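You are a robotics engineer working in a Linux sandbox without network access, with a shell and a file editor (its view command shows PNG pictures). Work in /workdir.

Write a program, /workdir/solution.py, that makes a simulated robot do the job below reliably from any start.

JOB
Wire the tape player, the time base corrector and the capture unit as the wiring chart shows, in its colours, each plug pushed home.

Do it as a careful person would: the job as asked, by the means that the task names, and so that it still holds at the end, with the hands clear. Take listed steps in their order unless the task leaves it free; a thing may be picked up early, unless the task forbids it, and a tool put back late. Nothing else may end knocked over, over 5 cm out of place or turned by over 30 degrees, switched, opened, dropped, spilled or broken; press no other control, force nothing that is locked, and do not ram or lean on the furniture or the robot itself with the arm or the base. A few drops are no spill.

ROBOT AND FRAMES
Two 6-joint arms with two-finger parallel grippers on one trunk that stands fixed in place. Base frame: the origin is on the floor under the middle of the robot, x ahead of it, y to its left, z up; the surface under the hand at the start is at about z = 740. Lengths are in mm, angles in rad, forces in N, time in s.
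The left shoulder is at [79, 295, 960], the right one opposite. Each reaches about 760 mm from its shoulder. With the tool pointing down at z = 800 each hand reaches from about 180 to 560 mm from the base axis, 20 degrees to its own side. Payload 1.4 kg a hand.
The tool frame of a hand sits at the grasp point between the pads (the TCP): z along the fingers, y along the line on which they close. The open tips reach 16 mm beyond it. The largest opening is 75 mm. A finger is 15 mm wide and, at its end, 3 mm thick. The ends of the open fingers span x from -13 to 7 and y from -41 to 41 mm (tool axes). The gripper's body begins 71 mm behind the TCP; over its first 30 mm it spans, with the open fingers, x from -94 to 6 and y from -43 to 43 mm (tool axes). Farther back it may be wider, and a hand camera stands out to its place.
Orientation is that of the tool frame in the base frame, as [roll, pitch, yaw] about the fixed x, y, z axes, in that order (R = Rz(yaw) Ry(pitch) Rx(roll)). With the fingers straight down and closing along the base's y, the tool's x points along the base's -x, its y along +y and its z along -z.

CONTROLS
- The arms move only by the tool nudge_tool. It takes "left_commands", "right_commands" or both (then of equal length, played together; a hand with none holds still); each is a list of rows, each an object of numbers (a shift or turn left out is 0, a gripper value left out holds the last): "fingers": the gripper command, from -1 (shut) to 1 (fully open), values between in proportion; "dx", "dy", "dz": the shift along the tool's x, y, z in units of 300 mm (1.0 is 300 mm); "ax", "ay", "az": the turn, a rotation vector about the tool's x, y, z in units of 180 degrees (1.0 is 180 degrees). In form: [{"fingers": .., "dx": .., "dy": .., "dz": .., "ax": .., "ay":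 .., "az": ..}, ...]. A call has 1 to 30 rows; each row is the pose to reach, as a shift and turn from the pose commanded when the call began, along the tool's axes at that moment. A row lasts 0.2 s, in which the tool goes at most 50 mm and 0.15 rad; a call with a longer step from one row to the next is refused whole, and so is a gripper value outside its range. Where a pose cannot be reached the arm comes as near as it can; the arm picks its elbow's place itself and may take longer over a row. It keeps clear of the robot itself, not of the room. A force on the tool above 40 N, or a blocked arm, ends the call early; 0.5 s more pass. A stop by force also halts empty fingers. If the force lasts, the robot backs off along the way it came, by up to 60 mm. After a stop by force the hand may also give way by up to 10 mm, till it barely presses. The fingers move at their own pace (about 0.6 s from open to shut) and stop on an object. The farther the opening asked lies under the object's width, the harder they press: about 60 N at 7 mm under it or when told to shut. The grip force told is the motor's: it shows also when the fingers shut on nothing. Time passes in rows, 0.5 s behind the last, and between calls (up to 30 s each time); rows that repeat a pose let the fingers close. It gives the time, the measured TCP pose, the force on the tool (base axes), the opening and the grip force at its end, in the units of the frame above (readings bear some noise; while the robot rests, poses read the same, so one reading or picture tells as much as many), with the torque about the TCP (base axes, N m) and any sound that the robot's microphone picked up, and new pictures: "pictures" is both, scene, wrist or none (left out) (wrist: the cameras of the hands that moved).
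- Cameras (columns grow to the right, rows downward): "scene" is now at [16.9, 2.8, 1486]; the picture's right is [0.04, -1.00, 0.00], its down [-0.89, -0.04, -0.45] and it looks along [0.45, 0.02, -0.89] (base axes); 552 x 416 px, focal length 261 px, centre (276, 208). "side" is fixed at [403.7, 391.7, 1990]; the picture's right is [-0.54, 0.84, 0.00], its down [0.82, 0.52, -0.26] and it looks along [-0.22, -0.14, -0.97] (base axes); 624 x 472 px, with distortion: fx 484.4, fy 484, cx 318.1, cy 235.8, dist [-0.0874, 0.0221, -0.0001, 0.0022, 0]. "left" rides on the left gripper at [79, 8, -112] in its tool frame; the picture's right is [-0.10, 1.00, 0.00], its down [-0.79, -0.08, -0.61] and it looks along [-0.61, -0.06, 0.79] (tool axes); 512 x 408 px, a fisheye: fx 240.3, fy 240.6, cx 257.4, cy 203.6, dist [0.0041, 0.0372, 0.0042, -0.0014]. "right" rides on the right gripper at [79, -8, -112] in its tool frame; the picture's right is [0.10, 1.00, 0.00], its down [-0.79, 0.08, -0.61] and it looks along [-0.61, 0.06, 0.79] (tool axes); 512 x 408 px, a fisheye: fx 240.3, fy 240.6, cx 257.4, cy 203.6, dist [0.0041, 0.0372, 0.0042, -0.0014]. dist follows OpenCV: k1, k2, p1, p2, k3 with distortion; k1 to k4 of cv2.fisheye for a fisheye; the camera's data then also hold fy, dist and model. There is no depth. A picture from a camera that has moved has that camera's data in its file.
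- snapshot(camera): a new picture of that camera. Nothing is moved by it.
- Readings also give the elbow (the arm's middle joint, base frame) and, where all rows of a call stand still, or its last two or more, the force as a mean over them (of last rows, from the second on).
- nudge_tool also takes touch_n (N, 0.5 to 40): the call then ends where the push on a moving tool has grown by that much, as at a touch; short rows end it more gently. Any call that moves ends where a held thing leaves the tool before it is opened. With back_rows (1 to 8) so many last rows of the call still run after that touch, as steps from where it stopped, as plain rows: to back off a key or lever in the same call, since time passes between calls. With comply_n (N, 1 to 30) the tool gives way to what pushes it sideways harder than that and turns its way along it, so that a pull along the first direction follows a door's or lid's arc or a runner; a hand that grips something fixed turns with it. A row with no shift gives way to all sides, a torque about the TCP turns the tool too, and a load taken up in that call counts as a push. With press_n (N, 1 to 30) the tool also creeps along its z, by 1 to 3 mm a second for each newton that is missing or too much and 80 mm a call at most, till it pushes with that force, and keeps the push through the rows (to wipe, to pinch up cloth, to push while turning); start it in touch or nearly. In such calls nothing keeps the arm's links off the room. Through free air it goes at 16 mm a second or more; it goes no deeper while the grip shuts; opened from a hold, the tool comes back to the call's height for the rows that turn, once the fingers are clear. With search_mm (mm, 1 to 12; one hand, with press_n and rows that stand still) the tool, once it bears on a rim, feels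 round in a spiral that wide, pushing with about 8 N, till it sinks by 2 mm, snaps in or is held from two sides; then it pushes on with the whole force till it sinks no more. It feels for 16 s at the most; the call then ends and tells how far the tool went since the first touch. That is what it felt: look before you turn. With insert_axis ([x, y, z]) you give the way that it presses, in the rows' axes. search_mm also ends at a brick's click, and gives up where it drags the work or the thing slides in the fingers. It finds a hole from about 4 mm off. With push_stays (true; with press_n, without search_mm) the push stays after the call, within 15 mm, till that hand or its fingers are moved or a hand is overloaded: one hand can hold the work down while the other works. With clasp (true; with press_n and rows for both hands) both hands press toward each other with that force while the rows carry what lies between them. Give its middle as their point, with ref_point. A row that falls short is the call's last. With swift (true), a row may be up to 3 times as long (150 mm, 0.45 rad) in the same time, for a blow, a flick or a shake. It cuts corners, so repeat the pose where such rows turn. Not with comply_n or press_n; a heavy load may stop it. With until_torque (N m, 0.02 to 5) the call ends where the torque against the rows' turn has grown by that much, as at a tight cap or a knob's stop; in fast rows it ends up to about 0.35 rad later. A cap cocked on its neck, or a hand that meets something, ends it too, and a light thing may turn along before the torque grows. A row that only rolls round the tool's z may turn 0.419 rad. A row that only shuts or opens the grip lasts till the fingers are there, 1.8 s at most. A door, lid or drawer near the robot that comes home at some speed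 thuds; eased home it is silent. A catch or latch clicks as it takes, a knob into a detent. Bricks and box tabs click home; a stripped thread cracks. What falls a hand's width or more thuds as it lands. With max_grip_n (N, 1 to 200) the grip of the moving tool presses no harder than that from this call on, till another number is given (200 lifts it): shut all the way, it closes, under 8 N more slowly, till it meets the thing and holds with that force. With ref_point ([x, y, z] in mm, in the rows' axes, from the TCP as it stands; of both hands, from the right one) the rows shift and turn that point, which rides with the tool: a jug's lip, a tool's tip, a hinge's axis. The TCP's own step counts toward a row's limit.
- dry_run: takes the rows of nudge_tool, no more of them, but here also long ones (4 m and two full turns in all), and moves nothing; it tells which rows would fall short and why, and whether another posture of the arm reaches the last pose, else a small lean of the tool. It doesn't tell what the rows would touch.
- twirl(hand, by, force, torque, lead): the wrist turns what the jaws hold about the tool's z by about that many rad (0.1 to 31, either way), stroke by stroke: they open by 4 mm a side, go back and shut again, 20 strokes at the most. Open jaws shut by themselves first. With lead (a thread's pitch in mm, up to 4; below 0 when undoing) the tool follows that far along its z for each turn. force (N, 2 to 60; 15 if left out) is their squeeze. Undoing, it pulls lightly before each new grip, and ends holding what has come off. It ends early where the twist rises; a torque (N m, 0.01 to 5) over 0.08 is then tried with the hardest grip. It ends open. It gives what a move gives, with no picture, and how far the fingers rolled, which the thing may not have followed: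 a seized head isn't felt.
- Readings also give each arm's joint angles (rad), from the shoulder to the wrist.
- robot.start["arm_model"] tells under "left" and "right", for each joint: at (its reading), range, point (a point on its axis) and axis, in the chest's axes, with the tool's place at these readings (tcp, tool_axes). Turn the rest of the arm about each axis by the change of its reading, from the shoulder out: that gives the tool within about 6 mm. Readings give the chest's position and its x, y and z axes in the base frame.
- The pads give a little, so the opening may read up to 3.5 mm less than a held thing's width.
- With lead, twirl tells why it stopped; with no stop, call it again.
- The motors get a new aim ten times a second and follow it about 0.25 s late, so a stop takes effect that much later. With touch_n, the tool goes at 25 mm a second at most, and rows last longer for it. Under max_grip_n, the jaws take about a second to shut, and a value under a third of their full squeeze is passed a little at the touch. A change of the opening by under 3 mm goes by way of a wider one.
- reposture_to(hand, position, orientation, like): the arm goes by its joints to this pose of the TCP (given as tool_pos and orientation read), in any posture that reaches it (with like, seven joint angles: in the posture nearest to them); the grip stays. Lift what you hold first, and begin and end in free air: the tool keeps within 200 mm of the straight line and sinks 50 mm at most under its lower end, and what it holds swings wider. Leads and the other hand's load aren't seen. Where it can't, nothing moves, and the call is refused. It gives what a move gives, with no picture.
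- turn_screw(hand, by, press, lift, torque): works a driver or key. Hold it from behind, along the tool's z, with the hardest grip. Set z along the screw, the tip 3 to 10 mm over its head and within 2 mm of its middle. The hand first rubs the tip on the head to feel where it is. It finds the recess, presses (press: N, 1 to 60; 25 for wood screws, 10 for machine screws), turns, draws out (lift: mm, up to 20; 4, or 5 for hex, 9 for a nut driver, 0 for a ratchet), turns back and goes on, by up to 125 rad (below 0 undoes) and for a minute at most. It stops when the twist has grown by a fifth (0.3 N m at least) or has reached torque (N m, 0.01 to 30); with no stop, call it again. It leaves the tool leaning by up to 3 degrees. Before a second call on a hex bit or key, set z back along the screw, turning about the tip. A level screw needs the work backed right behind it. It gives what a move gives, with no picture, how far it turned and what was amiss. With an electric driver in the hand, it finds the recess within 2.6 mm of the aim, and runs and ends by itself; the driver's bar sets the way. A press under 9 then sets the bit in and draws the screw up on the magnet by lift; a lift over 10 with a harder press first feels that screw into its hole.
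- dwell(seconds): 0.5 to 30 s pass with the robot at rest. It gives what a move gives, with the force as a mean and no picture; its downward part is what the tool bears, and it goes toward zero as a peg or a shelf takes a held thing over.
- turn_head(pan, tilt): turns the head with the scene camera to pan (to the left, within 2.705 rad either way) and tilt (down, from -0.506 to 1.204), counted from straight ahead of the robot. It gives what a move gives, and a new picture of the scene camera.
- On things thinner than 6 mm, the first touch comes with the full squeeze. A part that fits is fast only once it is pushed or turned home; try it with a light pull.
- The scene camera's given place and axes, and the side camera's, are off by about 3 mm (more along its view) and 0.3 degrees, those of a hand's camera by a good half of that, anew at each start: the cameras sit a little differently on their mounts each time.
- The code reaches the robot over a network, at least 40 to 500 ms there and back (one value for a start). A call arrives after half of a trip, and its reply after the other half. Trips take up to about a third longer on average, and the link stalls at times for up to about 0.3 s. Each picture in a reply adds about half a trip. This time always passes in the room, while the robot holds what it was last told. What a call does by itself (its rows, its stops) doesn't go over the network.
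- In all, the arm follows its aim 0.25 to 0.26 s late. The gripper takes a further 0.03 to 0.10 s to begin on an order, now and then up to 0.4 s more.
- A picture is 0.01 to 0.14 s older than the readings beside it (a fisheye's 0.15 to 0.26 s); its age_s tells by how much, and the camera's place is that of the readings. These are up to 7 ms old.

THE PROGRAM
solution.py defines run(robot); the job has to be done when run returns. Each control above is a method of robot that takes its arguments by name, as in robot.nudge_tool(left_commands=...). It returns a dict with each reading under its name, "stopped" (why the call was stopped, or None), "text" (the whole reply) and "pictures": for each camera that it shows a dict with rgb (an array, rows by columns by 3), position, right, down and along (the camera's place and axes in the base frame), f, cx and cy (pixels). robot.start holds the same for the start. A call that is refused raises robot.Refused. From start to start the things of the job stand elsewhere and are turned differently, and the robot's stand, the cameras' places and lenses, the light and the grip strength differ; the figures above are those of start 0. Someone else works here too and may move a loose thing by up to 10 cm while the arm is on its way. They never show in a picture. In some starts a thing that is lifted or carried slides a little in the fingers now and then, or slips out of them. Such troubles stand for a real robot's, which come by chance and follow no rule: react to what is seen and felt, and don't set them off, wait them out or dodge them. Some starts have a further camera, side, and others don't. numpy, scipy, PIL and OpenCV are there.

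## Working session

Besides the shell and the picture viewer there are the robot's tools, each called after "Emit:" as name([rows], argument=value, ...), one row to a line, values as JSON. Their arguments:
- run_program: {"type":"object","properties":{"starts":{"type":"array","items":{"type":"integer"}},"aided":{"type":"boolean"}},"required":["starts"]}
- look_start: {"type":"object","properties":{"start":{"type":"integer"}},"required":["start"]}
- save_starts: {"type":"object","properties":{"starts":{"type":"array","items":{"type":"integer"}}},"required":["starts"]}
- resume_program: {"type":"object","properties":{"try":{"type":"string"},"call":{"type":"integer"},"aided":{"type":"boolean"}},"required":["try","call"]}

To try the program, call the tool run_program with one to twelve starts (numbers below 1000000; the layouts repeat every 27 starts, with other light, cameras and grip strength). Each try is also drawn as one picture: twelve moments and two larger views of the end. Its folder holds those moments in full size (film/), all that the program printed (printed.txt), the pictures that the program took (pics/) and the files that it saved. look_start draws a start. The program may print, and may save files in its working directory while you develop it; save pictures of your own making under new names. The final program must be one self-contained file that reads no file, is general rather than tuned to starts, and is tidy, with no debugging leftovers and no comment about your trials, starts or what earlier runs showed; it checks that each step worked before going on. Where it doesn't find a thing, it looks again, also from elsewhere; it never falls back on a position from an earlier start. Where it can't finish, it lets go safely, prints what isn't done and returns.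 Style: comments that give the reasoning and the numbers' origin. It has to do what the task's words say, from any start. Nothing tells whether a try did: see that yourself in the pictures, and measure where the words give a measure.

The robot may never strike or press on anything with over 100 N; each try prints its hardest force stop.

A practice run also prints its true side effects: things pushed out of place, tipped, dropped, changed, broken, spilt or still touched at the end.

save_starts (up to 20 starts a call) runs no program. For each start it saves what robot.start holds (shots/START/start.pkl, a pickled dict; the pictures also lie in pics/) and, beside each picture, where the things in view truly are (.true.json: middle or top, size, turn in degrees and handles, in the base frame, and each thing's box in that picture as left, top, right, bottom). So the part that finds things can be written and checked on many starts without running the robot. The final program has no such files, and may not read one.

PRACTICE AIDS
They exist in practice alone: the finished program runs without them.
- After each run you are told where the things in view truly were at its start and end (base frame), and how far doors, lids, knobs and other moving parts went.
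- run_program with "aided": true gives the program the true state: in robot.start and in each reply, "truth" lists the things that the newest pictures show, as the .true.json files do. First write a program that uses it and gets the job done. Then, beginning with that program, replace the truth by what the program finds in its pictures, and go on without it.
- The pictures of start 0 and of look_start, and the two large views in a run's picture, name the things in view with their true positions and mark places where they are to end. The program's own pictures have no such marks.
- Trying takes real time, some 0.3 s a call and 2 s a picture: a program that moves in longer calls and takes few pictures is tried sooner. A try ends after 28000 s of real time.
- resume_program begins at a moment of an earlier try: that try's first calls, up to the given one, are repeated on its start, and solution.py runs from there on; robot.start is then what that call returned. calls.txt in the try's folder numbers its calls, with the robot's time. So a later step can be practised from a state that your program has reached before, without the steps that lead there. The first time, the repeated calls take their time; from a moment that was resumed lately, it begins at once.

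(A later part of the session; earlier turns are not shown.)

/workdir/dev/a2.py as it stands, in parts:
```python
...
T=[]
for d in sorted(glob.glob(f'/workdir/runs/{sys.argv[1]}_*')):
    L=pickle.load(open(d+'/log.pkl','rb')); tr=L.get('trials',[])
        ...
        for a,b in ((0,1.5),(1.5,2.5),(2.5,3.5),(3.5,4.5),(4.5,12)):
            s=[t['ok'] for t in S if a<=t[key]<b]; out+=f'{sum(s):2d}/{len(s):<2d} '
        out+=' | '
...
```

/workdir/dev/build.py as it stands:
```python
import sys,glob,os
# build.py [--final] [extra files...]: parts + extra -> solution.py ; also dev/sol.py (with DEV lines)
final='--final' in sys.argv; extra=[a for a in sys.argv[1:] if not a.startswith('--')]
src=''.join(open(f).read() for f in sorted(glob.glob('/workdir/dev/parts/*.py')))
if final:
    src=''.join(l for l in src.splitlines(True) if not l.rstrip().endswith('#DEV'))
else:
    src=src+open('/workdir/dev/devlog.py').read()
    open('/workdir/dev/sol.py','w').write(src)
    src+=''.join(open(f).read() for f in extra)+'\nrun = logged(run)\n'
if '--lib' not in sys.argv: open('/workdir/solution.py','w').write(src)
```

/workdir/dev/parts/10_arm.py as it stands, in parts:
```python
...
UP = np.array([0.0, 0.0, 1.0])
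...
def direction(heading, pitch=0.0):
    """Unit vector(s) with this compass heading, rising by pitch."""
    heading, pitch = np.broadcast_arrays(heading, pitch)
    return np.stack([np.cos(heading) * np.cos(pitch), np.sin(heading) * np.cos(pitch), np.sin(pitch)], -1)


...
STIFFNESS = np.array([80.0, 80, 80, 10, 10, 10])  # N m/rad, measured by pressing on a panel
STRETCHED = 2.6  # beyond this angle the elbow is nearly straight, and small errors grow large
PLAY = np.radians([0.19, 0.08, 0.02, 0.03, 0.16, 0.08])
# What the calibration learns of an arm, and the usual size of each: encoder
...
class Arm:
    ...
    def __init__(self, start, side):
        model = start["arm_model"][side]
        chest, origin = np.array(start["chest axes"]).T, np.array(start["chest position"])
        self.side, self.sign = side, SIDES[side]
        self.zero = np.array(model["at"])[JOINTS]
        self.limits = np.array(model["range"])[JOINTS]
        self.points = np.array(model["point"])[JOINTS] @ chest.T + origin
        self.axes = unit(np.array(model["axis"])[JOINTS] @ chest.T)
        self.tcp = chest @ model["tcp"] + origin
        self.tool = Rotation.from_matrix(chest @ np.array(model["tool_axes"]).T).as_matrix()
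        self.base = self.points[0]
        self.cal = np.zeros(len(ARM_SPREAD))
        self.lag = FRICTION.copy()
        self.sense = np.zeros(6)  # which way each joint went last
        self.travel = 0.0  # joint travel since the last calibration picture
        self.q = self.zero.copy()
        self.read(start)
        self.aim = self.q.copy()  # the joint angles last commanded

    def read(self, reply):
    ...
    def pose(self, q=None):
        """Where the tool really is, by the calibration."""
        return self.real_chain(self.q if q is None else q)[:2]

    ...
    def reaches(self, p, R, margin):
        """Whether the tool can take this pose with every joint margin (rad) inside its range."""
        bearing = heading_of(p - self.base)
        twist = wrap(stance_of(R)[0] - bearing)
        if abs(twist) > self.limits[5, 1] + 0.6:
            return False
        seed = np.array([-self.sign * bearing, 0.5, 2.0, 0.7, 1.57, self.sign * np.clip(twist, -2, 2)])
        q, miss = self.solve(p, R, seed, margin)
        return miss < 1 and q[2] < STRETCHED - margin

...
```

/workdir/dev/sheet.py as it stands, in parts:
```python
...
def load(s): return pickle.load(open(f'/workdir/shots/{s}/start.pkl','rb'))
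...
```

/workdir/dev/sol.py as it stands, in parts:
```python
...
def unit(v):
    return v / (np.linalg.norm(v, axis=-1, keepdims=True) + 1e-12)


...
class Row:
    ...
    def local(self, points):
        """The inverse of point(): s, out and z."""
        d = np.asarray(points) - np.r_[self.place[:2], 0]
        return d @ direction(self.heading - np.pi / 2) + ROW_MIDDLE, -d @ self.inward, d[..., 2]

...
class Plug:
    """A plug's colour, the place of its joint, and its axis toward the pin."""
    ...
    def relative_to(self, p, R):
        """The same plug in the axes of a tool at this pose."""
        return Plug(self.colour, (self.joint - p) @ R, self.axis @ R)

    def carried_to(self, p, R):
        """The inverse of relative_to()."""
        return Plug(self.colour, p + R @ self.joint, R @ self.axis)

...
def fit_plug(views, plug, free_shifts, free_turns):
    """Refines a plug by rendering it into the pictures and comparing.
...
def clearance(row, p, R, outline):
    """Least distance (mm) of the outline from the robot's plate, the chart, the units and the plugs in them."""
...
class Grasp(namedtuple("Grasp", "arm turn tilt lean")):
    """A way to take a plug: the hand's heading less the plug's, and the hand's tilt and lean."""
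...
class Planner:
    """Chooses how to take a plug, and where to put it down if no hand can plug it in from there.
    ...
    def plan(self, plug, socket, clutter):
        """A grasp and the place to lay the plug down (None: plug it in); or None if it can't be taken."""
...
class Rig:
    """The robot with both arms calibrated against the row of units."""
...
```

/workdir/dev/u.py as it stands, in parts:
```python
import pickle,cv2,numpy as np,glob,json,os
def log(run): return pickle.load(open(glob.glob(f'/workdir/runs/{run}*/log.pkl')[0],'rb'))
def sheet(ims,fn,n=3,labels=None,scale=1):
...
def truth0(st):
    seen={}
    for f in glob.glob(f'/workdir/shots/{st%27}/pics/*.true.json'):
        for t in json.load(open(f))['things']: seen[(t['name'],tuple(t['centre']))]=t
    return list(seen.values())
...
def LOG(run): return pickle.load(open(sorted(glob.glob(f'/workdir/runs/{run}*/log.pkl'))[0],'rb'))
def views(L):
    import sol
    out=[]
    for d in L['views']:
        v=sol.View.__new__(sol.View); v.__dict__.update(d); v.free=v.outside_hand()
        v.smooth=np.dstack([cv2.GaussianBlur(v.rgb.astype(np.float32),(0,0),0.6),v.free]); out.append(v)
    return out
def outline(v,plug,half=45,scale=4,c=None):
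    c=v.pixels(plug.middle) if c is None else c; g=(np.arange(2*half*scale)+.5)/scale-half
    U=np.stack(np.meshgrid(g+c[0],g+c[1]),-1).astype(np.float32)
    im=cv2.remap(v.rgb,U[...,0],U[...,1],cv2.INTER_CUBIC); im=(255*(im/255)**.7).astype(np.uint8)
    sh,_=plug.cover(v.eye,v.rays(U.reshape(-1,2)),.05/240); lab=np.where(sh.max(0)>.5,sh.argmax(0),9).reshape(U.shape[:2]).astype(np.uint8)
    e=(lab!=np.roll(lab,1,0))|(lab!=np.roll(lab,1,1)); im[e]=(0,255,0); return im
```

```bash
cd /workdir/dev; grep -n "" ../runs/014_start9/notes.txt | awk -F: '$1>0' | grep -A400 "341 552s\] PLAN" | grep "HELD\|STROKE\|press\|land\|look\|low\|down" | sed 's/  */ /g' | cut -d: -f2- | cut -c1-150 | head -70
```

```text
[341 552s] PLAN 6 <yellow [375.7 -41.1 747. ] h2.3 p0.0 s0.92> right [ 0. 35. 0.] None None
[343 560s] look right 11 tcp [372.75 -47.24 849.19] V53
[343 560s] hover <yellow [375.7 -41.1 747. ] h2.3 p0.0 s0.92> [<yellow [378.3 -40.6 747. ] h0.0 p0.0 s0.92>, <white [423. -72.4 747. ] h-24.3 p0.0 s0.
[345 563s] look right 0 tcp [378.08 -41.79 780.61] V54
[345 563s] low <yellow [378.2 -40.4 746.6] h2.1 p0.0 s0.92> 0.42
[347 567s] down [0.61 1.2 1.07]
[349 568s] look right 0 tcp [380.88 -39.17 757.75] V55
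[349 568s] HELD [8.7 0. 7.49] [-0.81 -0. 0.58] [8.87 1.33 7.59] 12.80
[351 572s] look right 9 tcp [457.52 -57.97 798.27] V56
[353 574s] look right 9 tcp [486.26 -55.61 793.81] V57
[357 579s] look right 9 tcp [494.33 -56.1 792.37] V58
[357 579s] STROKE 6 0 tip [-0.89 6.29 5.19] held [9.75 1.48 8.14]
[358 580s] land [-1.65 -2.01 5.83]
[359 582s] press [ 0. -3.51 4.5 ] (1.5,) tip [-1.73 -2.76 6.18] F [-5.1 -2.2 0.8]
[360 583s] press [ 0. -4.26 4.5 ] (3,) tip [-1.31 -3.59 6.34] F [-7.8 -2.5 0.6]
[361 584s] press [ 0. -5.09 4.5 ] (4,) tip [-1.09 -4.05 6.35] F [-8.9 -1.6 1.9]
[362 586s] press [ 0. -5.05 4.35] (4,) tip [-0.28 -4.27 6.34] F [-6.3 0.1 2.2]
[363 587s] press [ 0. -5.27 4.34] (4,) tip [-0.65 -4.27 6.23] F [-7.2 -1. 2.8]
[364 588s] press [-0.65 -7.27 6.23] (6,) tip [-1.1 -4.65 6.74] F [-10.3 -2.4 -0.6]
[365 589s] press [-1.1 -7.65 6.74] (9,) tip [-0.22 -5.52 7.09] F [-13. -2.1 1.1]
[366 590s] press [-0.22 -8.52 7.09] (12,) tip [ 0.29 -6.79 7.69] F [-17. -2.9 1.9]
[367 592s] press [ 0.29 -9.79 7.69] (15,) tip [ 0.85 -7.43 8.44] F [-19.6 -2.3 0.2]
[368 593s] press [ 0.85 -10.43 8.44] (18,) tip [ 2.12 -5.71 6.6 ] F [ 0.1 -0.4 0.4]
[371 596s] look right 8 tcp [485.55 -62.86 783.77] V59
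[378 606s] look right 9 tcp [496.22 -57.32 795.07] V60
[378 606s] STROKE 6 2.20 tip [0.11 3.79 9.32] held [8.75 1.68 7.53]
[379 608s] land [-0.94 -0.29 11.2 ]
[380 609s] press [ 2.2 -1.79 4.5 ] (1.5,) tip [ 2.94 -3.57 12.19] F [-5.8 -1.3 0.1]
[381 610s] press [ 2.2 -5.07 4.5 ] (3,) tip [ 3.04 -4.3 12.24] F [-6.6 -1.8 1.6]
[382 612s] press [ 2.2 -5.8 4.5] (4,) tip [ 3.21 -4.9 11.84] F [-10.8 -3.4 2. ]
[383 613s] press [ 2.2 -5.9 9.84] (4,) tip [ 3.07 -4.57 12.09] F [-7.4 -2.5 0.5]
[384 614s] press [ 2.2 -5.57 10.09] (4,) tip [ 3.04 -4.55 12.06] F [-8.1 -1.9 0.5]
[385 615s] press [ 3.04 -7.55 12.06] (6,) tip [ 3.77 -5.35 12.69] F [-9.3 -1.7 -2.7]
[386 617s] press [ 3.77 -8.35 12.69] (9,) tip [ 4.67 -6.65 13.29] F [-13.9 -2.2 -1.4]
[387 618s] press [ 4.67 -9.65 13.29] (12,) tip [ 5.35 -7.62 14. ] F [-15.4 -0.8 -1.8]
[388 620s] press [ 5.35 -10.62 14. ] (15,) tip [ 5.84 -5.62 12.07] F [0.2 0.7 0.3]
[391 622s] look right 8 tcp [483.86 -59.2 782.56] V61
[398 632s] look right 9 tcp [495.87 -55.75 792.5 ] V62
[398 632s] STROKE 6 -2.20 tip [-1.79 4.09 7.03] held [8.27 2.18 7.24]
[399 634s] land [ 0.94 -2.19 6.14]
[400 635s] press [-2.2 -3.69 4.5 ] (1.5,) tip [-0.65 -3.02 6.82] F [-4.3 -1.3 0.4]
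[401 636s] press [-2.2 -4.52 4.5 ] (3,) tip [-0.05 -3.95 6.88] F [-7.6 -3.2 0.8]
[402 638s] press [-2.2 -5.45 4.5 ] (4,) tip [ 0.16 -4.28 7.13] F [-6.9 -2. 1.5]
[403 639s] press [-2.2 -5.28 5.13] (4,) tip [ 0.13 -4.5 7.26] F [-9.2 -2.8 1.9]
[404 640s] press [-2.2 -5.5 5.26] (4,) tip [ 0.02 -4.58 7.23] F [-8.3 -2.4 1.9]
[405 641s] press [ 0.02 -7.58 7.23] (6,) tip [ 2.01 -5.99 7.74] F [-10.5 -2.1 1.7]
[406 643s] press [ 2.01 -8.99 7.74] (9,) tip [ 3. -6.96 7.91] F [-14.1 -2.4 2. ]
[407 644s] press [ 3. -9.96 7.91] (12,) tip [ 3.32 -8.08 8.77] F [-16.6 -1.4 1. ]
[408 645s] press [ 3.32 -11.08 8.77] (15,) tip [ 4.32 -8.74 9.11] F [-19.3 -2.1 0.5]
[409 647s] press [ 4.32 -11.74 9.11] (18,) tip [ 4.19 -5.72 6.77] F [ 0.1 0.3 -0.7]
[412 650s] look right 8 tcp [484.81 -61.44 782.84] V63
[419 659s] look right 9 tcp [495.68 -57.52 793.59] V64
[419 659s] STROKE 6 0 tip [-0.13 4.33 7.96] held [8.5 2.28 7.38]
[420 661s] land [ 2. -3.07 10.81]
[421 662s] press [ 0. -4.57 4.5 ] (1.5,) tip [ 2.16 -3.66 9.51] F [-5.9 -2.1 -0.1]
[422 664s] press [ 0. -5.16 4.5 ] (3,) tip [ 1.19 -4.06 9.65] F [-7.5 -2.1 1.3]
[423 665s] press [ 0. -5.56 4.5 ] (4,) tip [ 1.48 -4.33 9.59] F [-8.9 -3.1 0.7]
[424 666s] press [ 0. -5.33 7.59] (4,) tip [ 1.45 -4.24 9.89] F [-7.1 -4.3 -0.3]
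[425 667s] press [ 0. -5.24 7.89] (4,) tip [ 1.41 -4.34 9.99] F [-6.4 -1.9 -0.3]
[426 669s] press [ 1.41 -7.34 9.99] (6,) tip [ 2.54 -5.26 10.35] F [-9.6 -1.8 -1.9]
[427 670s] press [ 2.54 -8.26 10.35] (9,) tip [ 3.52 -6.49 11.21] F [-12.6 -1.7 0. ]
[428 671s] press [ 3.52 -9.49 11.21] (12,) tip [ 4.27 -7.32 11.47] F [-15.5 -2.1 -0.7]
[429 672s] press [ 4.27 -10.32 11.47] (15,) tip [ 4.86 -8.54 11.92] F [-20.4 -1.6 -0.1]
[430 674s] press [ 4.86 -11.54 11.92] (18,) tip [ 5.69 -5.7 9.56] F [-0.9 0.1 1.1]
[433 677s] look right 7 tcp [484.61 -67.4 783.99] V65
[440 686s] look right 9 tcp [494.85 -60.95 793.92] V66
[440 686s] STROKE 6 4.40 tip [3.12 5.04 8.51] held [8.24 2.25 7.21]
[441 688s] land [ 0.73 -0.38 9.06]
[442 689s] press [ 4.4 -1.88 4.5 ] (1.5,) tip [ 2.84 -2.73 9.32] F [-3.6 -0.5 0.6]
[443 691s] press [ 4.4 -4.23 4.5 ] (3,) tip [ 3.07 -3.57 9.63] F [-6.4 -1.4 0.9]
```

```bash
cd /workdir/dev; grep "^\[\(36[89]\|37[0-9]\|39[0-9]\) " ../runs/014_start9/notes.txt | sed 's/  */ /g' | cut -c1-150 | head -70
```

```text
[368 593s] TEXT stopped in row 3 (right hand): the arm was blocked; the commanded pose is now the measured one
[368 593s] send right 3 slack [0. 0. 0. 0. 0. 0.] F [ 0.1 -0.4 0.4] w 12.70 stopped in row 3 (right hand): the arm was blocked; the commanded pose is 
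[368 593s] press [ 0.85 -10.43 8.44] (18,) tip [ 2.12 -5.71 6.6 ] F [ 0.1 -0.4 0.4]
[369 594s] send right 2 slack [-0.04 -0.06 0.1 -0.29 0.05 -0.03] F [-0.3 0.1 0.5] w 12.70 None
[370 596s] send right 5 slack [ 0.6 -2.27 1.05 -0.65 0.29 0.7 ] F [ 3.1 2. -1.5] w 12.70 None
[371 596s] look right 8 tcp [485.55 -62.86 783.77] V59
[372 598s] send right 5 slack [-0.22 1.51 -1.17 1.49 -1.07 -0.56] F [-2.7 -1.5 0.3] w 12.70 None
[372 598s] off [-0.01 1.4 1.34] [-0.1 -0.54 0.07]
[373 600s] send right 4 slack [-0.45 1.54 -1.19 1.45 -1.3 -0.58] F [-1.6 -1.1 -0.5] w 12.70 None
[373 600s] off [0.27 0.42 1.46] [-0.1 -0.43 0.01]
[374 601s] send right 4 slack [-0.1 1.45 -1.06 1.11 -0.73 -0.54] F [-1.9 -0.4 0.3] w 12.70 None
[374 601s] off [ 0.89 -2.03 0.62] [ 0.16 0.09 -0.18]
[375 603s] send right 5 slack [ 0.31 1.66 -0.9 0.82 0.98 -0.46] F [-2.1 -2.3 0. ] w 12.70 None
[375 603s] off [ 1.5 -1.87 1.85] [ 0.25 0.12 -0.15]
[376 604s] send right 5 slack [ 0.45 1.52 -0.81 -0.69 0.73 -0.48] F [-0.1 -0.5 -0.1] w 12.70 None
[376 604s] off [ 3.31 -0.22 3.02] [ 0.25 -0.7 -0.29]
[377 606s] send right 5 slack [ 0.28 1.52 -0.6 1.25 -0.9 -0.47] F [-1.4 -0.3 -0.1] w 12.70 None
[378 606s] look right 9 tcp [496.22 -57.32 795.07] V60
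[378 606s] STROKE 6 2.20 tip [0.11 3.79 9.32] held [8.75 1.68 7.53]
[379 608s] send right 4 slack [-0.31 2.36 -1.86 1.58 -0.93 -0.49] F [-3.2 -1.1 0.8] w 12.70 None
[379 608s] land [-0.94 -0.29 11.2 ]
[390 622s] send right 5 slack [ 0.59 -2.04 0.94 -0.8 0.47 1.2 ] F [ 2.6 0.8 -0.8] w 12.70 None
[391 622s] look right 8 tcp [483.86 -59.2 782.56] V61
[392 624s] send right 5 slack [-0. 1.55 -1. 1.22 -1.07 -0.73] F [-3.3 -2.6 0. ] w 12.70 None
[392 624s] off [1.59 0.05 3.04] [-0.03 -0.65 -0.3 ]
[393 626s] send right 4 slack [-0.07 1.68 -1.01 1.29 -1.41 -0.85] F [-2.9 -2. 0.9] w 12.70 None
[393 626s] off [1.69 0.15 2.94] [-0.03 -0.65 -0.3 ]
[394 627s] send right 4 slack [-0.12 1.64 -1.19 1.48 -1.31 -0.88] F [-2.7 -1.7 0.2] w 12.70 None
[394 627s] off [ 1.08 -0.19 1.96] [-0.05 -0.54 -0.19]
[395 629s] send right 4 slack [-0.13 1.64 -1.11 1.36 -1.2 -0.79] F [-3.5 -1.5 0.2] w 12.70 None
[395 629s] off [ 1.18 -0.18 2.06] [-0.05 -0.48 -0.07]
[396 630s] send right 4 slack [-0.16 1.54 -0.87 1.09 -1.2 -0.71] F [-2.5 -1.1 1.2] w 12.70 None
[396 630s] off [2.18 0.55 2.85] [-0.01 -0.53 -0.07]
[397 632s] send right 5 slack [-0.06 1.72 0.97 1.22 -0.86 -0.69] F [1.2 0.9 1.1] w 12.70 None
[398 632s] look right 9 tcp [495.87 -55.75 792.5 ] V62
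[398 632s] STROKE 6 -2.20 tip [-1.79 4.09 7.03] held [8.27 2.18 7.24]
[399 634s] send right 5 slack [-0.03 2.07 -2.06 2.04 -0.92 -0.92] F [-2.7 -2. -0.1] w 12.70 None
[399 634s] land [ 0.94 -2.19 6.14]
```

```bash
cd /workdir/dev; cat > a3.py <<'E'
from u import *
import sys
T=[]
for d in sorted(glob.glob(f'/workdir/runs/{sys.argv[1]}_*')):
    L=pickle.load(open(d+'/log.pkl','rb')); tr=L.get('trials',[])
    if not tr: continue
    g=np.array([t['end'][1] for t in tr]); s=np.sort(g); k=np.argmax(np.diff(s)[3:-3])+3; thr=(s[k]+s[k+1])/2
    ok=g<thr; h=np.median([t['end'][[0,2]] for t,o in zip(tr,ok) if o],0); face=np.median(g[~ok])
    print(d[-9:],'face %.1f in %.1f'%(face,np.median(g[ok])),'hole',h,'sd',np.std([t['end'][[0,2]] for t,o in zip(tr,ok) if o],0),[n for n in L['notes'] if 'PLAN' in n][-1][-70:])
    print('    ',' '.join(f"{t['v']}:{(np.array(t['c'])-h).round(0)}{(t['sc'][[0,2]]-h).round(0)}" for t,o in zip(tr,ok) if not o).replace('. ',' ').replace('.]',']').replace('  ',' '))
    for t,o in zip(tr,ok): t['ok']=o; t['h']=h; t['face']=face; t['d']=np.linalg.norm(t['l2'][[0,2]]-h); t['dc']=np.linalg.norm(np.array(t['c'])-h); T.append(t)
for v in sorted({t['v'] for t in T}):
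    S=[t for t in T if t['v']==v]; out=f'v{v} '
    for key in ('d','dc'):
        for a,b in ((0,1.5),(1.5,2.5),(2.5,3.5),(3.5,4.5),(4.5,12)):
            s=[t['ok'] for t in S if a<=t[key]<b]; out+=f'{sum(s):2d}/{len(s):<2d} '
        out+=' | '
    print(out, 'depth after scrub (ok)', np.percentile([t['sc'][1]-t['face'] for t in S if t['ok']],[10,50,90]))
E
python a3.py 015
```

```text
5_start10 face -0.3 in -4.6 hole [-2.85 -0.75] sd [0.54 0.67] low [376.7 355.4 747. ] h74.9 p0.0 s0.93> left [ 0. 35.  0.] None None
     1:[2 5][1 5] 2:[ 1 -3][-0 -3] 0:[ 2 -3][ 4 -5] 1:[ 3 -3][ 1 -3] 5:[6 4][3 5] 1:[ 4 -1][ 3 -1] 2:[ 3 -2][ 2 -3]
5_start20 face -4.4 in -7.7 hole [-1.11  1.98] sd [0.61 1.78] low [354.3 346.1 747. ] h96.9 p0.0 s0.93> left [ 0. 35.  0.] None None
     1:[-3 -3][-5 -3] 5:[-1 -1][-2 1] 0:[ 4 -3][ 8 -0] 1:[ 5 -5][ 4 -4] 1:[ 4 -1][ 4 -2] 1:[ 4 -5][ 3 -3] 2:[ 4 -2][5 1] 4:[-2 -4][-3 -1] 0:[ 2 -5][ 3 -4]
5_start24 face 5.4 in 0.8 hole [ 2.65 -0.43] sd [1.72 1.65] ow [436.9 159.5 747. ] h91.4 p0.0 s0.83> right [ 0. 35.  0.] None None
     0:[2 1][ 4 -8] 2:[0 3][-1 10] 0:[-4 -1][ 3 -4] 1:[1 2][-1 4] 2:[1 2][5 1] 2:[-4 -2][-6 -3] 2:[-4 -3][-2 -5]
5_start26 face -5.0 in -8.2 hole [-1.72 -2.75] sd [0.37 0.49] low [425.1 301.1 747. ] h90.9 p0.0 s0.92> left [ 0. 35.  0.] None None
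     0:[3 3][3 4] 1:[-1 4][-3 8] 2:[3 6][ 2 11] 3:[3 6][0 9] 4:[-1 3][-3 2] 5:[1 6][-0 8] 1:[-3 4][-7 6] 2:[4 5][2 7] 0:[-1 2][-2 3] 1:[-2 2][-4 3] 4:[3 5][0 7] 0:[3 6][2 9] 1:[1 4][-3 6] 2:[-0 -0][-5 2] 4:[1 5][-4 6] 5:[5 3][0 6] 0:[5 2][4 4] 1:[-1 5][-2 7] 2:[-1 3][-2 6] 0:[-1 2][-2 5] 1:[4 6][1 8] 2:[4 5][2 7] 5:[4 5][2 8] 4:[1 5][-0 7] 5:[2 4][-2 7]
5_start37 face -2.2 in -6.1 hole [-2.84  0.47] sd [0.46 0.9 ] low [372.6 356.7 747. ] h74.9 p0.0 s0.92> left [ 0. 35.  0.] None None
     0:[ 4 -5][ 6 -6] 1:[ 6 -4][ 7 -3] 2:[5 4][5 4] 0:[-1 1][-1 1] 5:[ 3 -3][ 2 -2] 0:[ 5 -1][ 5 -2] 2:[ 1 -0][-2 1] 4:[ 2 -5][ 1 -3] 0:[ 3 -4][ 2 -4] 1:[-1 1][-5 1] 5:[ 5 -3][ 1 -2]
15_start9 face -1.7 in -6.0 hole [-0.53 -1.13] sd [1.1  0.66] low [438.6 248.9 747. ] h63.6 p0.0 s0.91> left [ 0. 35.  0.] None None
     0:[-2 -1][-2 -0] 1:[-3 2][-3 3] 2:[-4 0][-6 1] 0:[-2 3][-2 2] 1:[-3 -1][-6 0] 3:[ 2 -3][-1 -3] 4:[ 1 -3][-2 -4] 1:[-1 -2][-2 -1] 5:[-3 -0][-5 1] 0:[ 1 -0][5 0] 2:[-3 -1][-4 -1]
v0  7/7   4/6   7/8   2/3   5/18  |  5/7   4/7   4/6   5/8   7/14  |  depth after scrub (ok) [-3.72 -1.51 -0.19]
v1  4/4   7/9   6/9   3/6   3/14  |  6/7   3/5   5/8   4/10  5/12  |  depth after scrub (ok) [-4.09 -3.   -2.39]
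v2  1/1  13/13  2/3   4/7   6/16  |  4/6   4/5   7/11  7/10  4/10  |  depth after scrub (ok) [-4.62 -3.99 -3.32]
v3  2/2   8/8  13/13  5/6  12/12  |  6/6   4/4  11/11  7/8  12/13  |  depth after scrub (ok) [-5.06 -4.02 -2.74]
v4  5/5  10/10  7/8   6/7   7/12  |  6/6   5/5   7/9  10/11  7/11  |  depth after scrub (ok) [-4.36 -3.16 -2.25]
v5  7/7   3/4   6/6   6/8  11/17  |  5/6   8/8   5/6   8/9   7/13  |  depth after scrub (ok) [-5.68 -4.87 -3.83]
```

```bash
cd /workdir/dev; cat > a4.py <<'E'
from u import *
ims=[];lab=[]
for run,keys in (('014_start9',['[314 487s] look','[2055 3013s] look']),('014_start10',['[1272 2000s] look','[1288 2048s] look'])):
    L=LOG(run)
    for k in keys:
        n=[x for x in L['notes'] if x.startswith(k)][0]; v=L['views'][int(n.split('V')[-1])]
        print(n,v['row_place']); ims.append(v['rgb'][::-1,::-1]); lab.append(run+k[:6])
sheet(ims,'a4.png',2,lab,1.4)
print(np.array(L['start']['arm_model']['left']['range']).round(2)); print(np.array(L['start']['arm_model']['right']['range']).round(2))
E
python a4.py; cat r2.py; cat r1.py | head -30
```

```text
[314 487s] look left 4 tcp [419.25 241.86 902.19] V46 [534.89  97.87  -0.01]
[2055 3013s] look right 5 tcp [ 418.6  -145.71  893.58] V271 [535.43  99.11  -0.01]
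[1272 2000s] look right 3 tcp [ 336.54 -206.37  902.73] V176 [486.71  45.61  -0.01]
[1288 2048s] look right 0 tcp [ 415.54 -254.17  900.47] V181 [486.69  45.58  -0.01]
[[-2.58  3.02]
 [-1.54  2.06]
 [ 0.    0.  ]
 [ 0.03  3.05]
 [-1.54  1.54]
 [ 0.03  3.11]
 [-2.06  2.06]]
[[-2.58  3.02]
 [-1.54  2.06]
 [ 0.    0.  ]
 [ 0.03  3.05]
 [-1.54  1.54]
 [ 0.03  3.11]
 [-2.06  2.06]]
# offline planner test on the saved starts
from u import *
import sol,time,sys
from sol import *
class Rb: pass
class NoC:
    def around(s,p): return 0
rows={}
if os.path.exists('rows.pkl'): rows=pickle.load(open('rows.pkl','rb'))
for st in (map(int,sys.argv[1:]) if len(sys.argv)>1 else range(27)):
    rb=Rb(); rb.start=pickle.load(open(f'../shots/{st}/start.pkl','rb')); rig=Rig(rb)
    if st not in rows:
        n=[rig.row.fix(View(rb.start['pictures'][s],rig.arms[s]),True) for s in ('left','right')]
        if max(n)==0: print(st,'no row'); continue
        rows[st]=rig.row.place.copy(); pickle.dump(rows,open('rows.pkl','wb')); rig=Rig(rb)
    rig.row.place=rows[st]; P=Planner(rig); out=[]; t=time.time()
    for k,(n,c,d) in enumerate(plugs0(st)):
        pl=Plug(n,c-d*(13.6 if n=='yellow' else 23.4),d); pl.joint[2]=747
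        left=c[1]>0; so={'white':(0,7),'red':(8,1),'yellow':(3,5) if left else (6,4)}[n][k%2]
        r=P.plan(pl,so,NoC())
        if r is None: out.append(f'{n[0]}{so}:NONE'); continue
        g,sp=r; tag=f'{n[0]}{so}:{g.arm.side[0].upper()}'
        if sp is not None:
            tag+='(%d,%d,%d)>%d,%d,%d'%(*np.round(np.degrees(g[1:])),*sp.joint[:2],np.degrees(sp.heading))+('' if P.direct(sp,list(P.leans(so))) else '!!')
        out.append(tag)
    print(st,rows[st][:2].round(),'%.0f'%np.degrees(rows[st][2]),'%.0fs'%(time.time()-t),' '.join(out),flush=True)
from u import *
import sol
S=pickle.load(open('../shots/0/start.pkl','rb')); a=sol.Arm(S,'left'); D=np.radians
def ok(p,h,t,lean=0):
    q=np.array([-np.arctan2(p[1]-300,p[0]-60),.5,2.0,.7,1.57,0]); q[5]=np.clip(h+q[0],-2,2)
    q,m=a.ik(np.array(p,float),sol.hand_axes(h,D(t),lean),q,0.08); return m<1,q
print('left arm: heading range at tilt 35, z=758')
for y in (450,350,250,150,50,-50,-150,-250):
    s=f'{y:5d} '
    for x in (200,280,360,440,520):
        H=[h for h in range(-180,181,10) if ok([x,y,758],D(h),35)[0]]
        s+=f'{str((H[0],H[-1],len(H)==(H[-1]-H[0])//10+1)) if H else "-":22s}'
    print(s)
print('socket reach (min y) at z=786')
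for x in (400,440,480,520,545):
    Y=[y for y in range(-400,400,10) if ok([x,y,786],0,35)[0]]
    print(x,Y[0],ok([x,Y[0]+30,786],0,35)[1], min(y for y in range(-400,400,10) if ok([x,y,786],0,35,D(-25))[0]))
```

View /workdir/dev/v/a4.png

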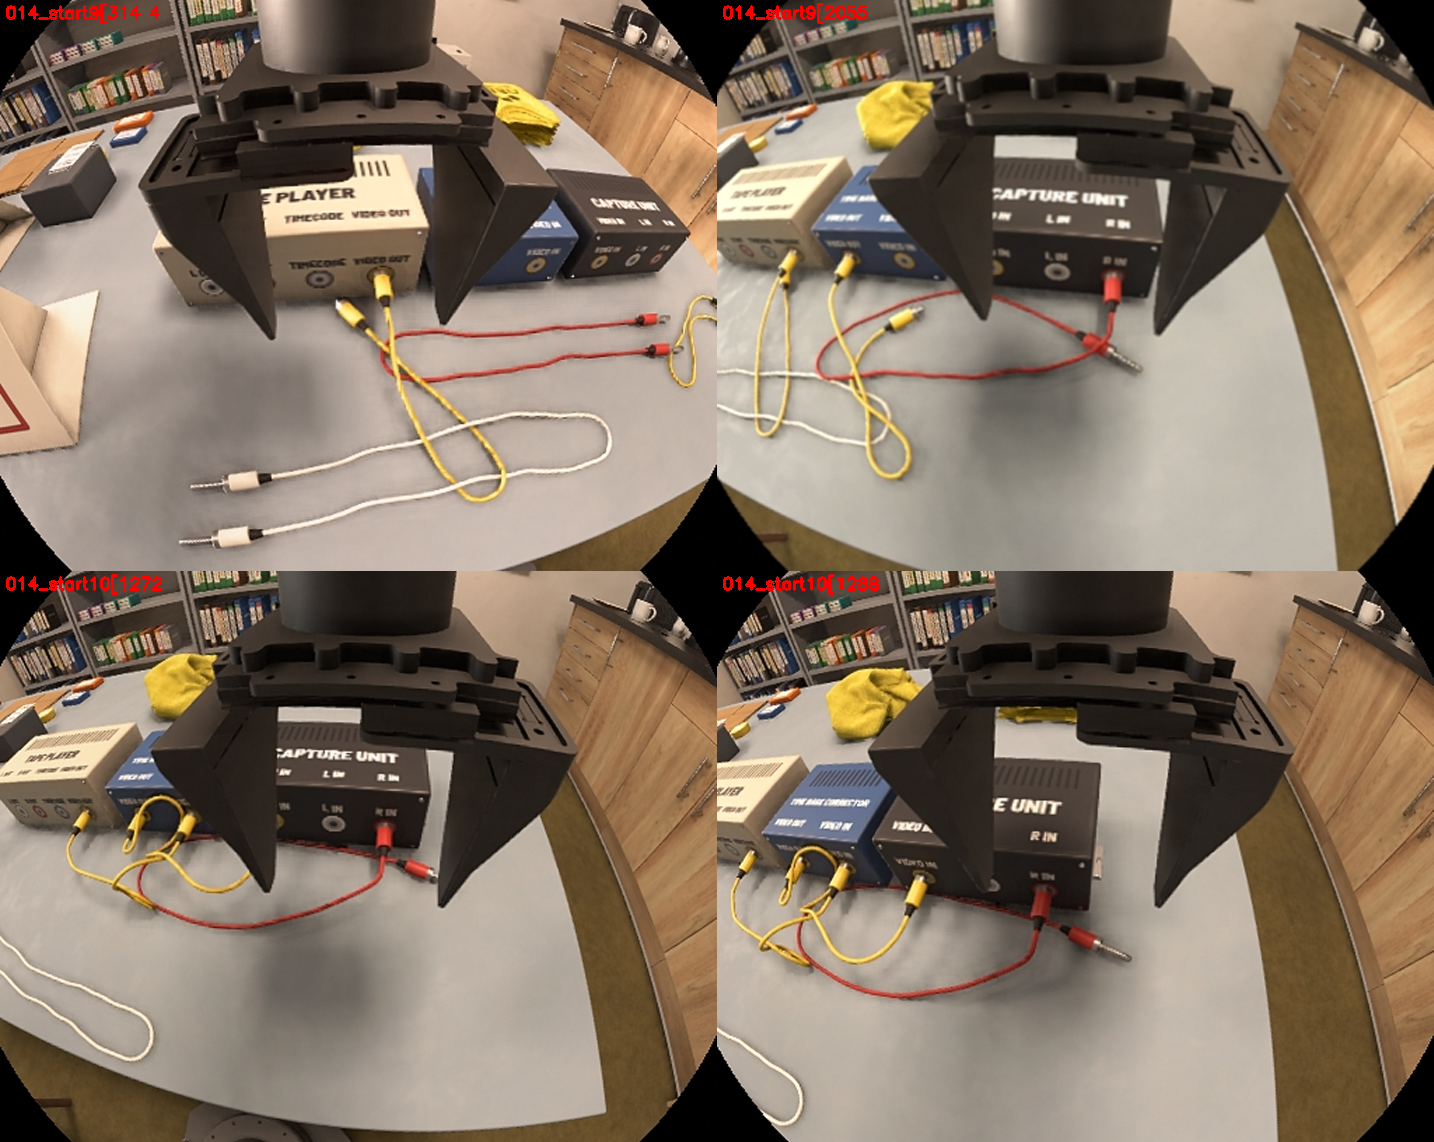

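```bash
cd /workdir/dev; cat > r3.py <<'E'
from u import *
rows={}
for st in range(27):
    T=truth0(st); U={t['name']:t for t in T if 'plug' not in t['name']}
    if st==0: print([(k,v['centre'],v.get('size'),v.get('yaw')) for k,v in U.items()])
E
python r3.py; python -c "
import pickle; print(pickle.load(open('/workdir/dev/rows.pkl','rb')))"; grep -l . ../runs/014_start9/* 2>/dev/null | head -20
```

```text
[('white lead', [275.0, 184.0, 744.0], None, None), ('red lead', [344.0, 38.0, 743.0], None, None), ('yellow lead', [296.0, -243.0, 743.0], None, None)]
{0: array([4.43129775e+02, 4.19725555e+01, 2.13682701e-02]), 2: array([ 4.76033502e+02,  4.53180169e+01, -3.49473383e-03]), 7: array([ 4.74191740e+02, -1.03746089e+02,  6.31769196e-02]), 8: array([ 4.22875437e+02, -1.09719181e+02, -1.95077400e-02])}
../runs/014_start9/calls.txt
../runs/014_start9/film.png
../runs/014_start9/log.pkl
../runs/014_start9/notes.txt
../runs/014_start9/printed.txt
../runs/014_start9/solution.py
```

```bash
cd /workdir/dev; cat > a5.py <<'E'
from u import *
for run in ('014_start0','014_start9','014_start10','014_start20'):
    L=LOG(run); Q={'left':[],'right':[]}
    for n,k,r in L['calls']:
        for s in Q:
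            if s+'_commands' in k and r[s+'_tool_pos'][2]<830: Q[s].append(np.r_[np.array(r[s+'_joint angles'])[[0,1,3,4,5,6]],r[s+'_tool_pos']])
    for s in Q:
        if Q[s]: q=np.array(Q[s]); print(run,s,'min',q.min(0),'max',q.max(0))
L=LOG('014_start0')
for n,k,r in L['calls'][-12:]:
    if 'right_commands' in k: print(np.array(r['right_joint angles'])[[0,1,3,4,5,6]],r['right_tool_pos'],r['stopped'])
print([n[:200] for n in L['notes'] if 'PLAN' in n][-2:]); print(L['notes'][-1][-600:])
E
python a5.py
```

```text
014_start0 left min [  0.46   0.13   2.34  -0.19   1.83   0.36 305.7  145.2  759.9 ] max [  0.57   0.35   2.5    0.43   2.19   1.61 406.6  244.1  822.2 ]
014_start0 right min [  1.04   0.96   0.28   0.41   1.36  -0.43 289.1  193.8  758.4 ] max [  1.11   1.38   1.23   1.06   1.38  -0.41 346.5  219.9  814.5 ]
014_start9 left min [  -0.19    0.22    0.52   -0.14    1.22   -1.46  314.1  -218.    758.6 ] max [  1.08   1.38   2.39   0.92   2.21   2.02 517.8  381.1  827.4 ]
014_start9 right min [  -0.17    0.29    1.2    -0.2     1.44    0.29  367.7  -296.5   758.5 ] max [  0.83   1.01   2.27   1.1    2.2    1.79 510.4  -30.   829.6 ]
014_start10 left min [  -0.05    0.04    0.94   -0.31    1.48   -1.35  271.9  -218.2   759.5 ] max [  1.04   1.18   2.62   0.57   2.23   1.88 465.3  363.   825.  ]
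014_start10 right min [  -0.04    0.17    1.46   -0.15    1.43    0.27  323.1  -282.8   756.3 ] max [  0.85   0.89   2.46   0.96   2.2    1.99 466.1   15.9  828.6 ]
014_start20 left min [  -0.07    0.04    0.87   -0.22    1.38   -0.24  249.   -211.6   756.3 ] max [  1.17   1.16   2.77   0.62   2.19   1.78 464.6  350.2  815.5 ]
014_start20 right min [  -0.17    0.16    1.61   -0.21    1.4     0.14  289.2  -301.3   752.9 ] max [  0.67   0.79   2.46   0.96   2.14   1.81 464.4  -81.3  822.9 ]
[ 1.04  1.25  0.33  1.    1.4  -0.4 ] [354.7, 231.9, 871.7] None
[0.73 0.04 1.84 1.06 1.64 0.  ] [282.3, -116.8, 964.6] None
[-0.36 -0.07  1.62  1.5   1.62 -0.42] [263.7, -403.7, 1047.0] None
[ 0.78  0.17  1.83  0.82  1.64 -0.08] [317.9, -68.2, 933.2] None
[ 1.04  1.38  0.28  1.06  1.38 -0.42] [346.4, 218.8, 814.5] None
[ 1.04  1.38  0.28  1.04  1.38 -0.42] [346.5, 219.9, 813.3] None
['[132 263s] PLAN 5 <yellow [338.5 229.1 747. ] h96.6 p0.0 s0.84> right [-12.  35.   0.] None None', '[142 301s] PLAN 5 <yellow [339.6 228.6 747. ] h90.2 p0.0 s0.88> right [-6. 35.  0.] None None']
^^^^^^^
  File "solution.py", line 933, in follow
    reply = self.send(arm, aims + aims[-1:] * 3, fingers, **options)  # three more rows let it come to rest
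  File "solution.py", line 878, in send
    reply = self.robot.nudge_tool(**{arm.side + "_commands": rows}, **options)
  File "solution.py", line 1326, in f
    r = getattr(s._r, name)(**k)
           ~~~~~~~~~~~~^^
Refused: row 8 steps farther than a row can; nothing moved
```

```bash
cd /workdir/dev; python - <<'E'
import re
p='parts/10_arm.py'; s=open(p).read()
s=s.replace('''STRETCHED = 2.6  # beyond this angle the elbow is nearly straight, and small errors grow large
''','''STRETCHED = 0.7  # under this angle the elbow is nearly straight, and small errors grow large
''')
s=s.replace('''        self.points = np.array(model["point"])''','''        self.limits[2, 0] = STRETCHED - 0.25
        self.points = np.array(model["point"])''')
s=s.replace("q[2] < STRETCHED - margin","q[2] > STRETCHED + margin")
open(p,'w').write(s)
E
python build.py --lib; cat > r4.py <<'E'
from u import *
from sol import *
class Rb: pass
class NoC:
    def around(s,p): return 0
def case(st,place,plugged,pl,so):
    rb=Rb(); rb.start=pickle.load(open(f'../shots/{st}/start.pkl','rb')); rig=Rig(rb); rig.row.place=np.array(place); rig.row.plugged=set(plugged); P=Planner(rig)
    print(pl,np.array(rig.row.local(pl.middle)))
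    for lean in (0,20,-20,35,-35):
        for tilt in (-8,15,35):
            o=''
            for arm in P.arms:
                for flip in (0,180):
                    g=Grasp(arm,*np.radians([flip,tilt,lean])); p,R=g.pose(pl)
                    o+=' %s%d: %4.0f %d%d'%(arm.side[0],flip,min(clearance(P.row,p+r*UP,R,P.outline) for r in (0,40,80)),arm.reaches(p,R,.1),arm.reaches(p+90*UP,R,0))
            print(lean,tilt,o)
    print(P.plan(pl,so,NoC()))
D=lambda h:direction(np.radians(h))
case(10,[486.69,45.58,-.01],[3,4,5,6,8],Plug('red',[461,-248.3,747],D(-115.7)),1)
E
python r4.py
```

```text
<red [ 461.  -248.3  747. ] h-115.7 p0.0 s0.00> [574.53  27.63 747.  ]
0 -8  l0:    7 00 l180:  -31 00 r0:    7 01 r180:  -31 11
0 15  l0:   -4 00 l180:  -16 00 r0:   -4 00 r180:  -16 11
0 35  l0:  -35 00 l180:   -2 00 r0:  -35 00 r180:   -2 11
20 -8  l0:   11 00 l180:  -41 00 r0:   11 01 r180:  -41 10
20 15  l0:   -0 00 l180:  -16 00 r0:   -0 00 r180:  -16 11
20 35  l0:  -25 00 l180:    1 00 r0:  -25 00 r180:    1 11
-20 -8  l0:    6 00 l180:  -16 00 r0:    6 11 r180:  -16 11
-20 15  l0:   -3 00 l180:   -5 00 r0:   -3 00 r180:   -5 11
-20 35  l0:  -40 00 l180:    6 00 r0:  -40 00 r180:    6 11
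35 -8  l0:   13 00 l180:  -46 00 r0:   13 01 r180:  -46 00
35 15  l0:    3 00 l180:  -17 00 r0:    3 00 r180:  -17 00
35 35  l0:  -21 11 l180:    4 00 r0:  -21 00 r180:    4 10
-35 -8  l0:    6 00 l180:   -8 00 r0:    6 00 r180:   -8 11
-35 15  l0:  -10 00 l180:   -2 00 r0:  -10 00 r180:   -2 11
-35 35  l0:  -42 00 l180:    8 00 r0:  -42 00 r180:    8 11
(Grasp(arm=<sol.Arm object at 0x7f5a51f75d10>, turn=np.float64(0.0), tilt=np.float64(-0.13962634015954636), lean=np.float64(-0.3490658503988659)), <red [327.6 136.7 747. ] h-45.6 p0.0 s0.00>)
```

```bash
cd /workdir/dev; cat > a6.py <<'E'
from u import *
from sol import *
ims=[];lab=[]
def mk(d): p=Plug(d['colour'],d['joint'],d['axis']); return p
for run in ('014_start9','014_start10','014_start20'):
    L=LOG(run); V=views(L)
    for i,prior,held in L['held']:
        H=mk(held); o=f"{run[4:]} V{i} {H.colour:6s} {V[i].side[0]}"
        if abs(H.axis[2]-.57)>.05: continue
        for j in (i,i+1,i+2):
            v=V[j]
            if not 10<v.width<15: break
            pl=H.carried_to(v.tcp,v.tool); side=v.tool[:,1]; lift=unit(np.cross(pl.middle-v.eye,side))
            f=fit_plug([v],pl,[1.5*side,2*lift],[.1*side,.05*np.cross(pl.axis,side)]); r=f.relative_to(v.tcp,v.tool)
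            o+=' | pitch %5.1f yaw %4.1f tip %s'%(np.degrees(np.arcsin(r.axis[2])-np.arcsin(H.axis[2])),np.degrees(r.axis[1]),np.round([(f.tip-pl.tip)@side,(f.tip-pl.tip)@lift],1))
            if j==i+1 and len(ims)<18: ims.append(outline(v,f,40,3)); lab.append(f'{run[9:]} {j}')
        print(o)
sheet(ims,'a6.png',6,lab)
E
python a6.py
```

```text
start9 V5 yellow l | pitch  -7.2 yaw  4.4 tip [3.5 4.4] | pitch   3.2 yaw -0.8 tip [-0.9 -2.1] | pitch   2.2 yaw -0.5 tip [-0.6 -1.5]
start9 V27 yellow l | pitch  -7.4 yaw -1.7 tip [-1.6  4.8] | pitch  -5.0 yaw  0.8 tip [0.5 4.3] | pitch  -9.4 yaw  3.1 tip [2.4 7.2]
start9 V55 yellow r | pitch  -5.1 yaw  1.3 tip [1.2 3.2] | pitch  -3.8 yaw  0.9 tip [1.1 2.7] | pitch  -9.4 yaw -0.5 tip [-0.2  5.2]
start9 V77 yellow r | pitch  -7.8 yaw -0.5 tip [-0.4  5.1] | pitch  -3.0 yaw -0.8 tip [-0.2  2.2] | pitch -11.7 yaw -6.5 tip [-5.2  7.8]
start9 V99 yellow r | pitch  -6.3 yaw  2.5 tip [2.1 3.8] | pitch  -5.3 yaw  3.9 tip [4.  3.7] | pitch -11.5 yaw -0.3 tip [0.6 6.3]
start9 V121 yellow r | pitch  -6.1 yaw -0.6 tip [-0.5  4.1] | pitch  -3.7 yaw  2.0 tip [1.7 2.7] | pitch  -9.6 yaw -4.3 tip [-3.7  5.6]
start9 V143 yellow r | pitch  -6.5 yaw -0.4 tip [-0.3  4.4] | pitch  -4.9 yaw  0.3 tip [0.3 3.3] | pitch  -5.2 yaw  1.7 tip [1.4 3.5]
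start9 V165 yellow r | pitch  -5.4 yaw -1.5 tip [-1.2  3.3] | pitch  -6.1 yaw  1.8 tip [1.9 4.4] | pitch  -7.9 yaw -1.3 tip [-0.5  4.9]
start9 V187 yellow r | pitch  -5.0 yaw  1.8 tip [1.6 3. ] | pitch  -4.8 yaw  4.7 tip [4.2 3.1] | pitch  -9.8 yaw  1.8 tip [2.3 4.2]
start9 V209 yellow l | pitch   1.8 yaw  6.2 tip [ 3.3 -1.5] | pitch  -9.2 yaw 15.2 tip [10.2  4. ] | pitch -35.1 yaw 24.8 tip [16.  11.6]
start9 V231 yellow l | pitch  -5.7 yaw  1.7 tip [1.3 3.9] | pitch  -0.2 yaw  1.8 tip [1.7 0.6] | pitch -13.9 yaw  5.8 tip [4.5 9.4]
start9 V240 red    l | pitch  -4.3 yaw  1.2 tip [1.4 4. ] | pitch  -4.5 yaw -0.4 tip [0.2 2.3] | pitch  -0.4 yaw -1.9 tip [-2.  -0.6]
start9 V262 red    r | pitch  -4.9 yaw -1.4 tip [-1.1  2.8] | pitch -16.8 yaw -1.4 tip [-1.3 15.9] | pitch  -7.6 yaw -0.8 tip [-0.2  4.9]
start9 V275 white  l | pitch  -3.8 yaw  2.8 tip [3.1 3.7] | pitch   5.6 yaw -1.1 tip [-1.4 -4.7] | pitch   3.6 yaw -1.7 tip [-1.5 -3.7]
start9 V286 white  l | pitch  -4.7 yaw  1.5 tip [1.7 4.4] | pitch   7.0 yaw -3.3 tip [-3.4 -6.7] | pitch   5.5 yaw -3.3 tip [-3.2 -6.1]
start9 V308 white  r | pitch   1.4 yaw  1.1 tip [ 1.1 -1. ] | pitch   0.9 yaw  2.1 tip [ 2.1 -0.1] | pitch   2.6 yaw -1.5 tip [-2.2 -2.1]
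start10 V5 yellow l | pitch -10.1 yaw  3.3 tip [2.6 6.4] | pitch  -1.4 yaw  0.9 tip [1.2 0.9] | pitch   0.3 yaw -0.0 tip [0.5 0.3]
start10 V20 yellow l | pitch  -7.0 yaw  2.5 tip [2.  4.3] | pitch   2.2 yaw -1.8 tip [-1.3 -0.7] | pitch  -1.1 yaw -1.4 tip [-0.8  0.4]
start10 V42 yellow r | pitch  -2.0 yaw -3.2 tip [-2.6  1.3] | pitch  -7.7 yaw -4.3 tip [-4.1  5.3] | pitch   0.9 yaw -5.0 tip [-4.5 -1.2]
start10 V64 yellow l | pitch  -6.1 yaw -7.2 tip [-6.1  3.6] | pitch  -2.4 yaw -3.5 tip [-3.   1.4] | pitch  -6.0 yaw -2.0 tip [-1.3  3.4]
start10 V84 yellow r | pitch  -7.0 yaw  0.9 tip [1.  4.8] | pitch  -5.4 yaw -2.3 tip [-1.6  3.5] | pitch -10.0 yaw -4.5 tip [-3.3  6.9]
start10 V123 yellow l | pitch  -4.7 yaw  0.2 tip [-0.1  2.3] | pitch  -1.8 yaw -1.4 tip [-0.8  1.3] | pitch  -4.4 yaw -0.3 tip [-0.3  2.4]
start10 V145 yellow l | pitch   0.7 yaw  0.0 tip [ 0.  -0.5] | pitch  -0.3 yaw  0.6 tip [0.3 0.1] | pitch  -0.9 yaw  0.4 tip [0.4 0.8]
start10 V170 red    r | pitch  -7.5 yaw -3.6 tip [-3.8  5.8] | pitch -12.1 yaw -2.5 tip [-3.1 11.8] | pitch   4.1 yaw  1.0 tip [-0.4 -2.3]
start10 V185 white  l | pitch -10.6 yaw  6.7 tip [ 7.8 10.1] | pitch   5.6 yaw -2.1 tip [-2.4 -4.4] | pitch   4.5 yaw -1.7 tip [-2.  -3.3]
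start10 V196 white  l | pitch  -6.1 yaw -0.2 tip [-0.3  5.4] | pitch   7.5 yaw -4.2 tip [-4.4 -5.9] | pitch   3.8 yaw -4.7 tip [-4.7 -3.9]
start20 V5 yellow l | pitch  -3.9 yaw  1.9 tip [1.6 2.4] | pitch   0.8 yaw -0.8 tip [-0.4 -0.9] | pitch   0.3 yaw -0.5 tip [-0.1 -0.4]
start20 V28 yellow l | pitch  -4.9 yaw  2.1 tip [1.7 3.1] | pitch   2.8 yaw -2.3 tip [-1.2 -2.1] | pitch   2.1 yaw -1.6 tip [-0.8 -1.4]
start20 V36 yellow r | pitch  -7.1 yaw -4.8 tip [-3.7  4.3] | pitch   0.7 yaw -1.3 tip [ 0.1 -0.4] | pitch  -3.8 yaw -2.7 tip [-1.   1.9]
start20 V58 yellow r | pitch  -5.0 yaw -3.6 tip [-3.1  3.4] | pitch   2.3 yaw -0.7 tip [-0.3 -1.7] | pitch  -1.7 yaw -1.2 tip [-0.7 -1.1]
start20 V71 yellow l | pitch  -3.1 yaw  1.5 tip [1.1 2. ] | pitch -14.5 yaw  4.3 tip [ 3.8 10.2] | pitch  -9.9 yaw  3.7 tip [3.6 6.4]
start20 V89 red    r | pitch  -1.7 yaw -2.3 tip [-2.7  1.7] | pitch  -5.4 yaw -0.6 tip [0.1 6.2] | pitch   4.9 yaw  0.8 tip [ 1.1 -3.6]
start20 V105 red    l | pitch   2.8 yaw  1.7 tip [ 2.  -2.6] | pitch -10.2 yaw  7.4 tip [8.4 8.7] | pitch  -7.7 yaw  7.0 tip [7.9 7. ]
start20 V120 white  l | pitch -10.5 yaw  6.4 tip [7.4 9.8] | pitch   5.2 yaw -0.8 tip [-1.1 -4.3] | pitch   4.4 yaw -1.0 tip [-0.8 -4.3]
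start20 V131 white  l | pitch  -0.4 yaw  1.1 tip [1.2 0.4] | pitch   6.0 yaw -2.8 tip [-2.9 -5.6] | pitch   5.5 yaw -1.6 tip [-1.7 -4.6]
```

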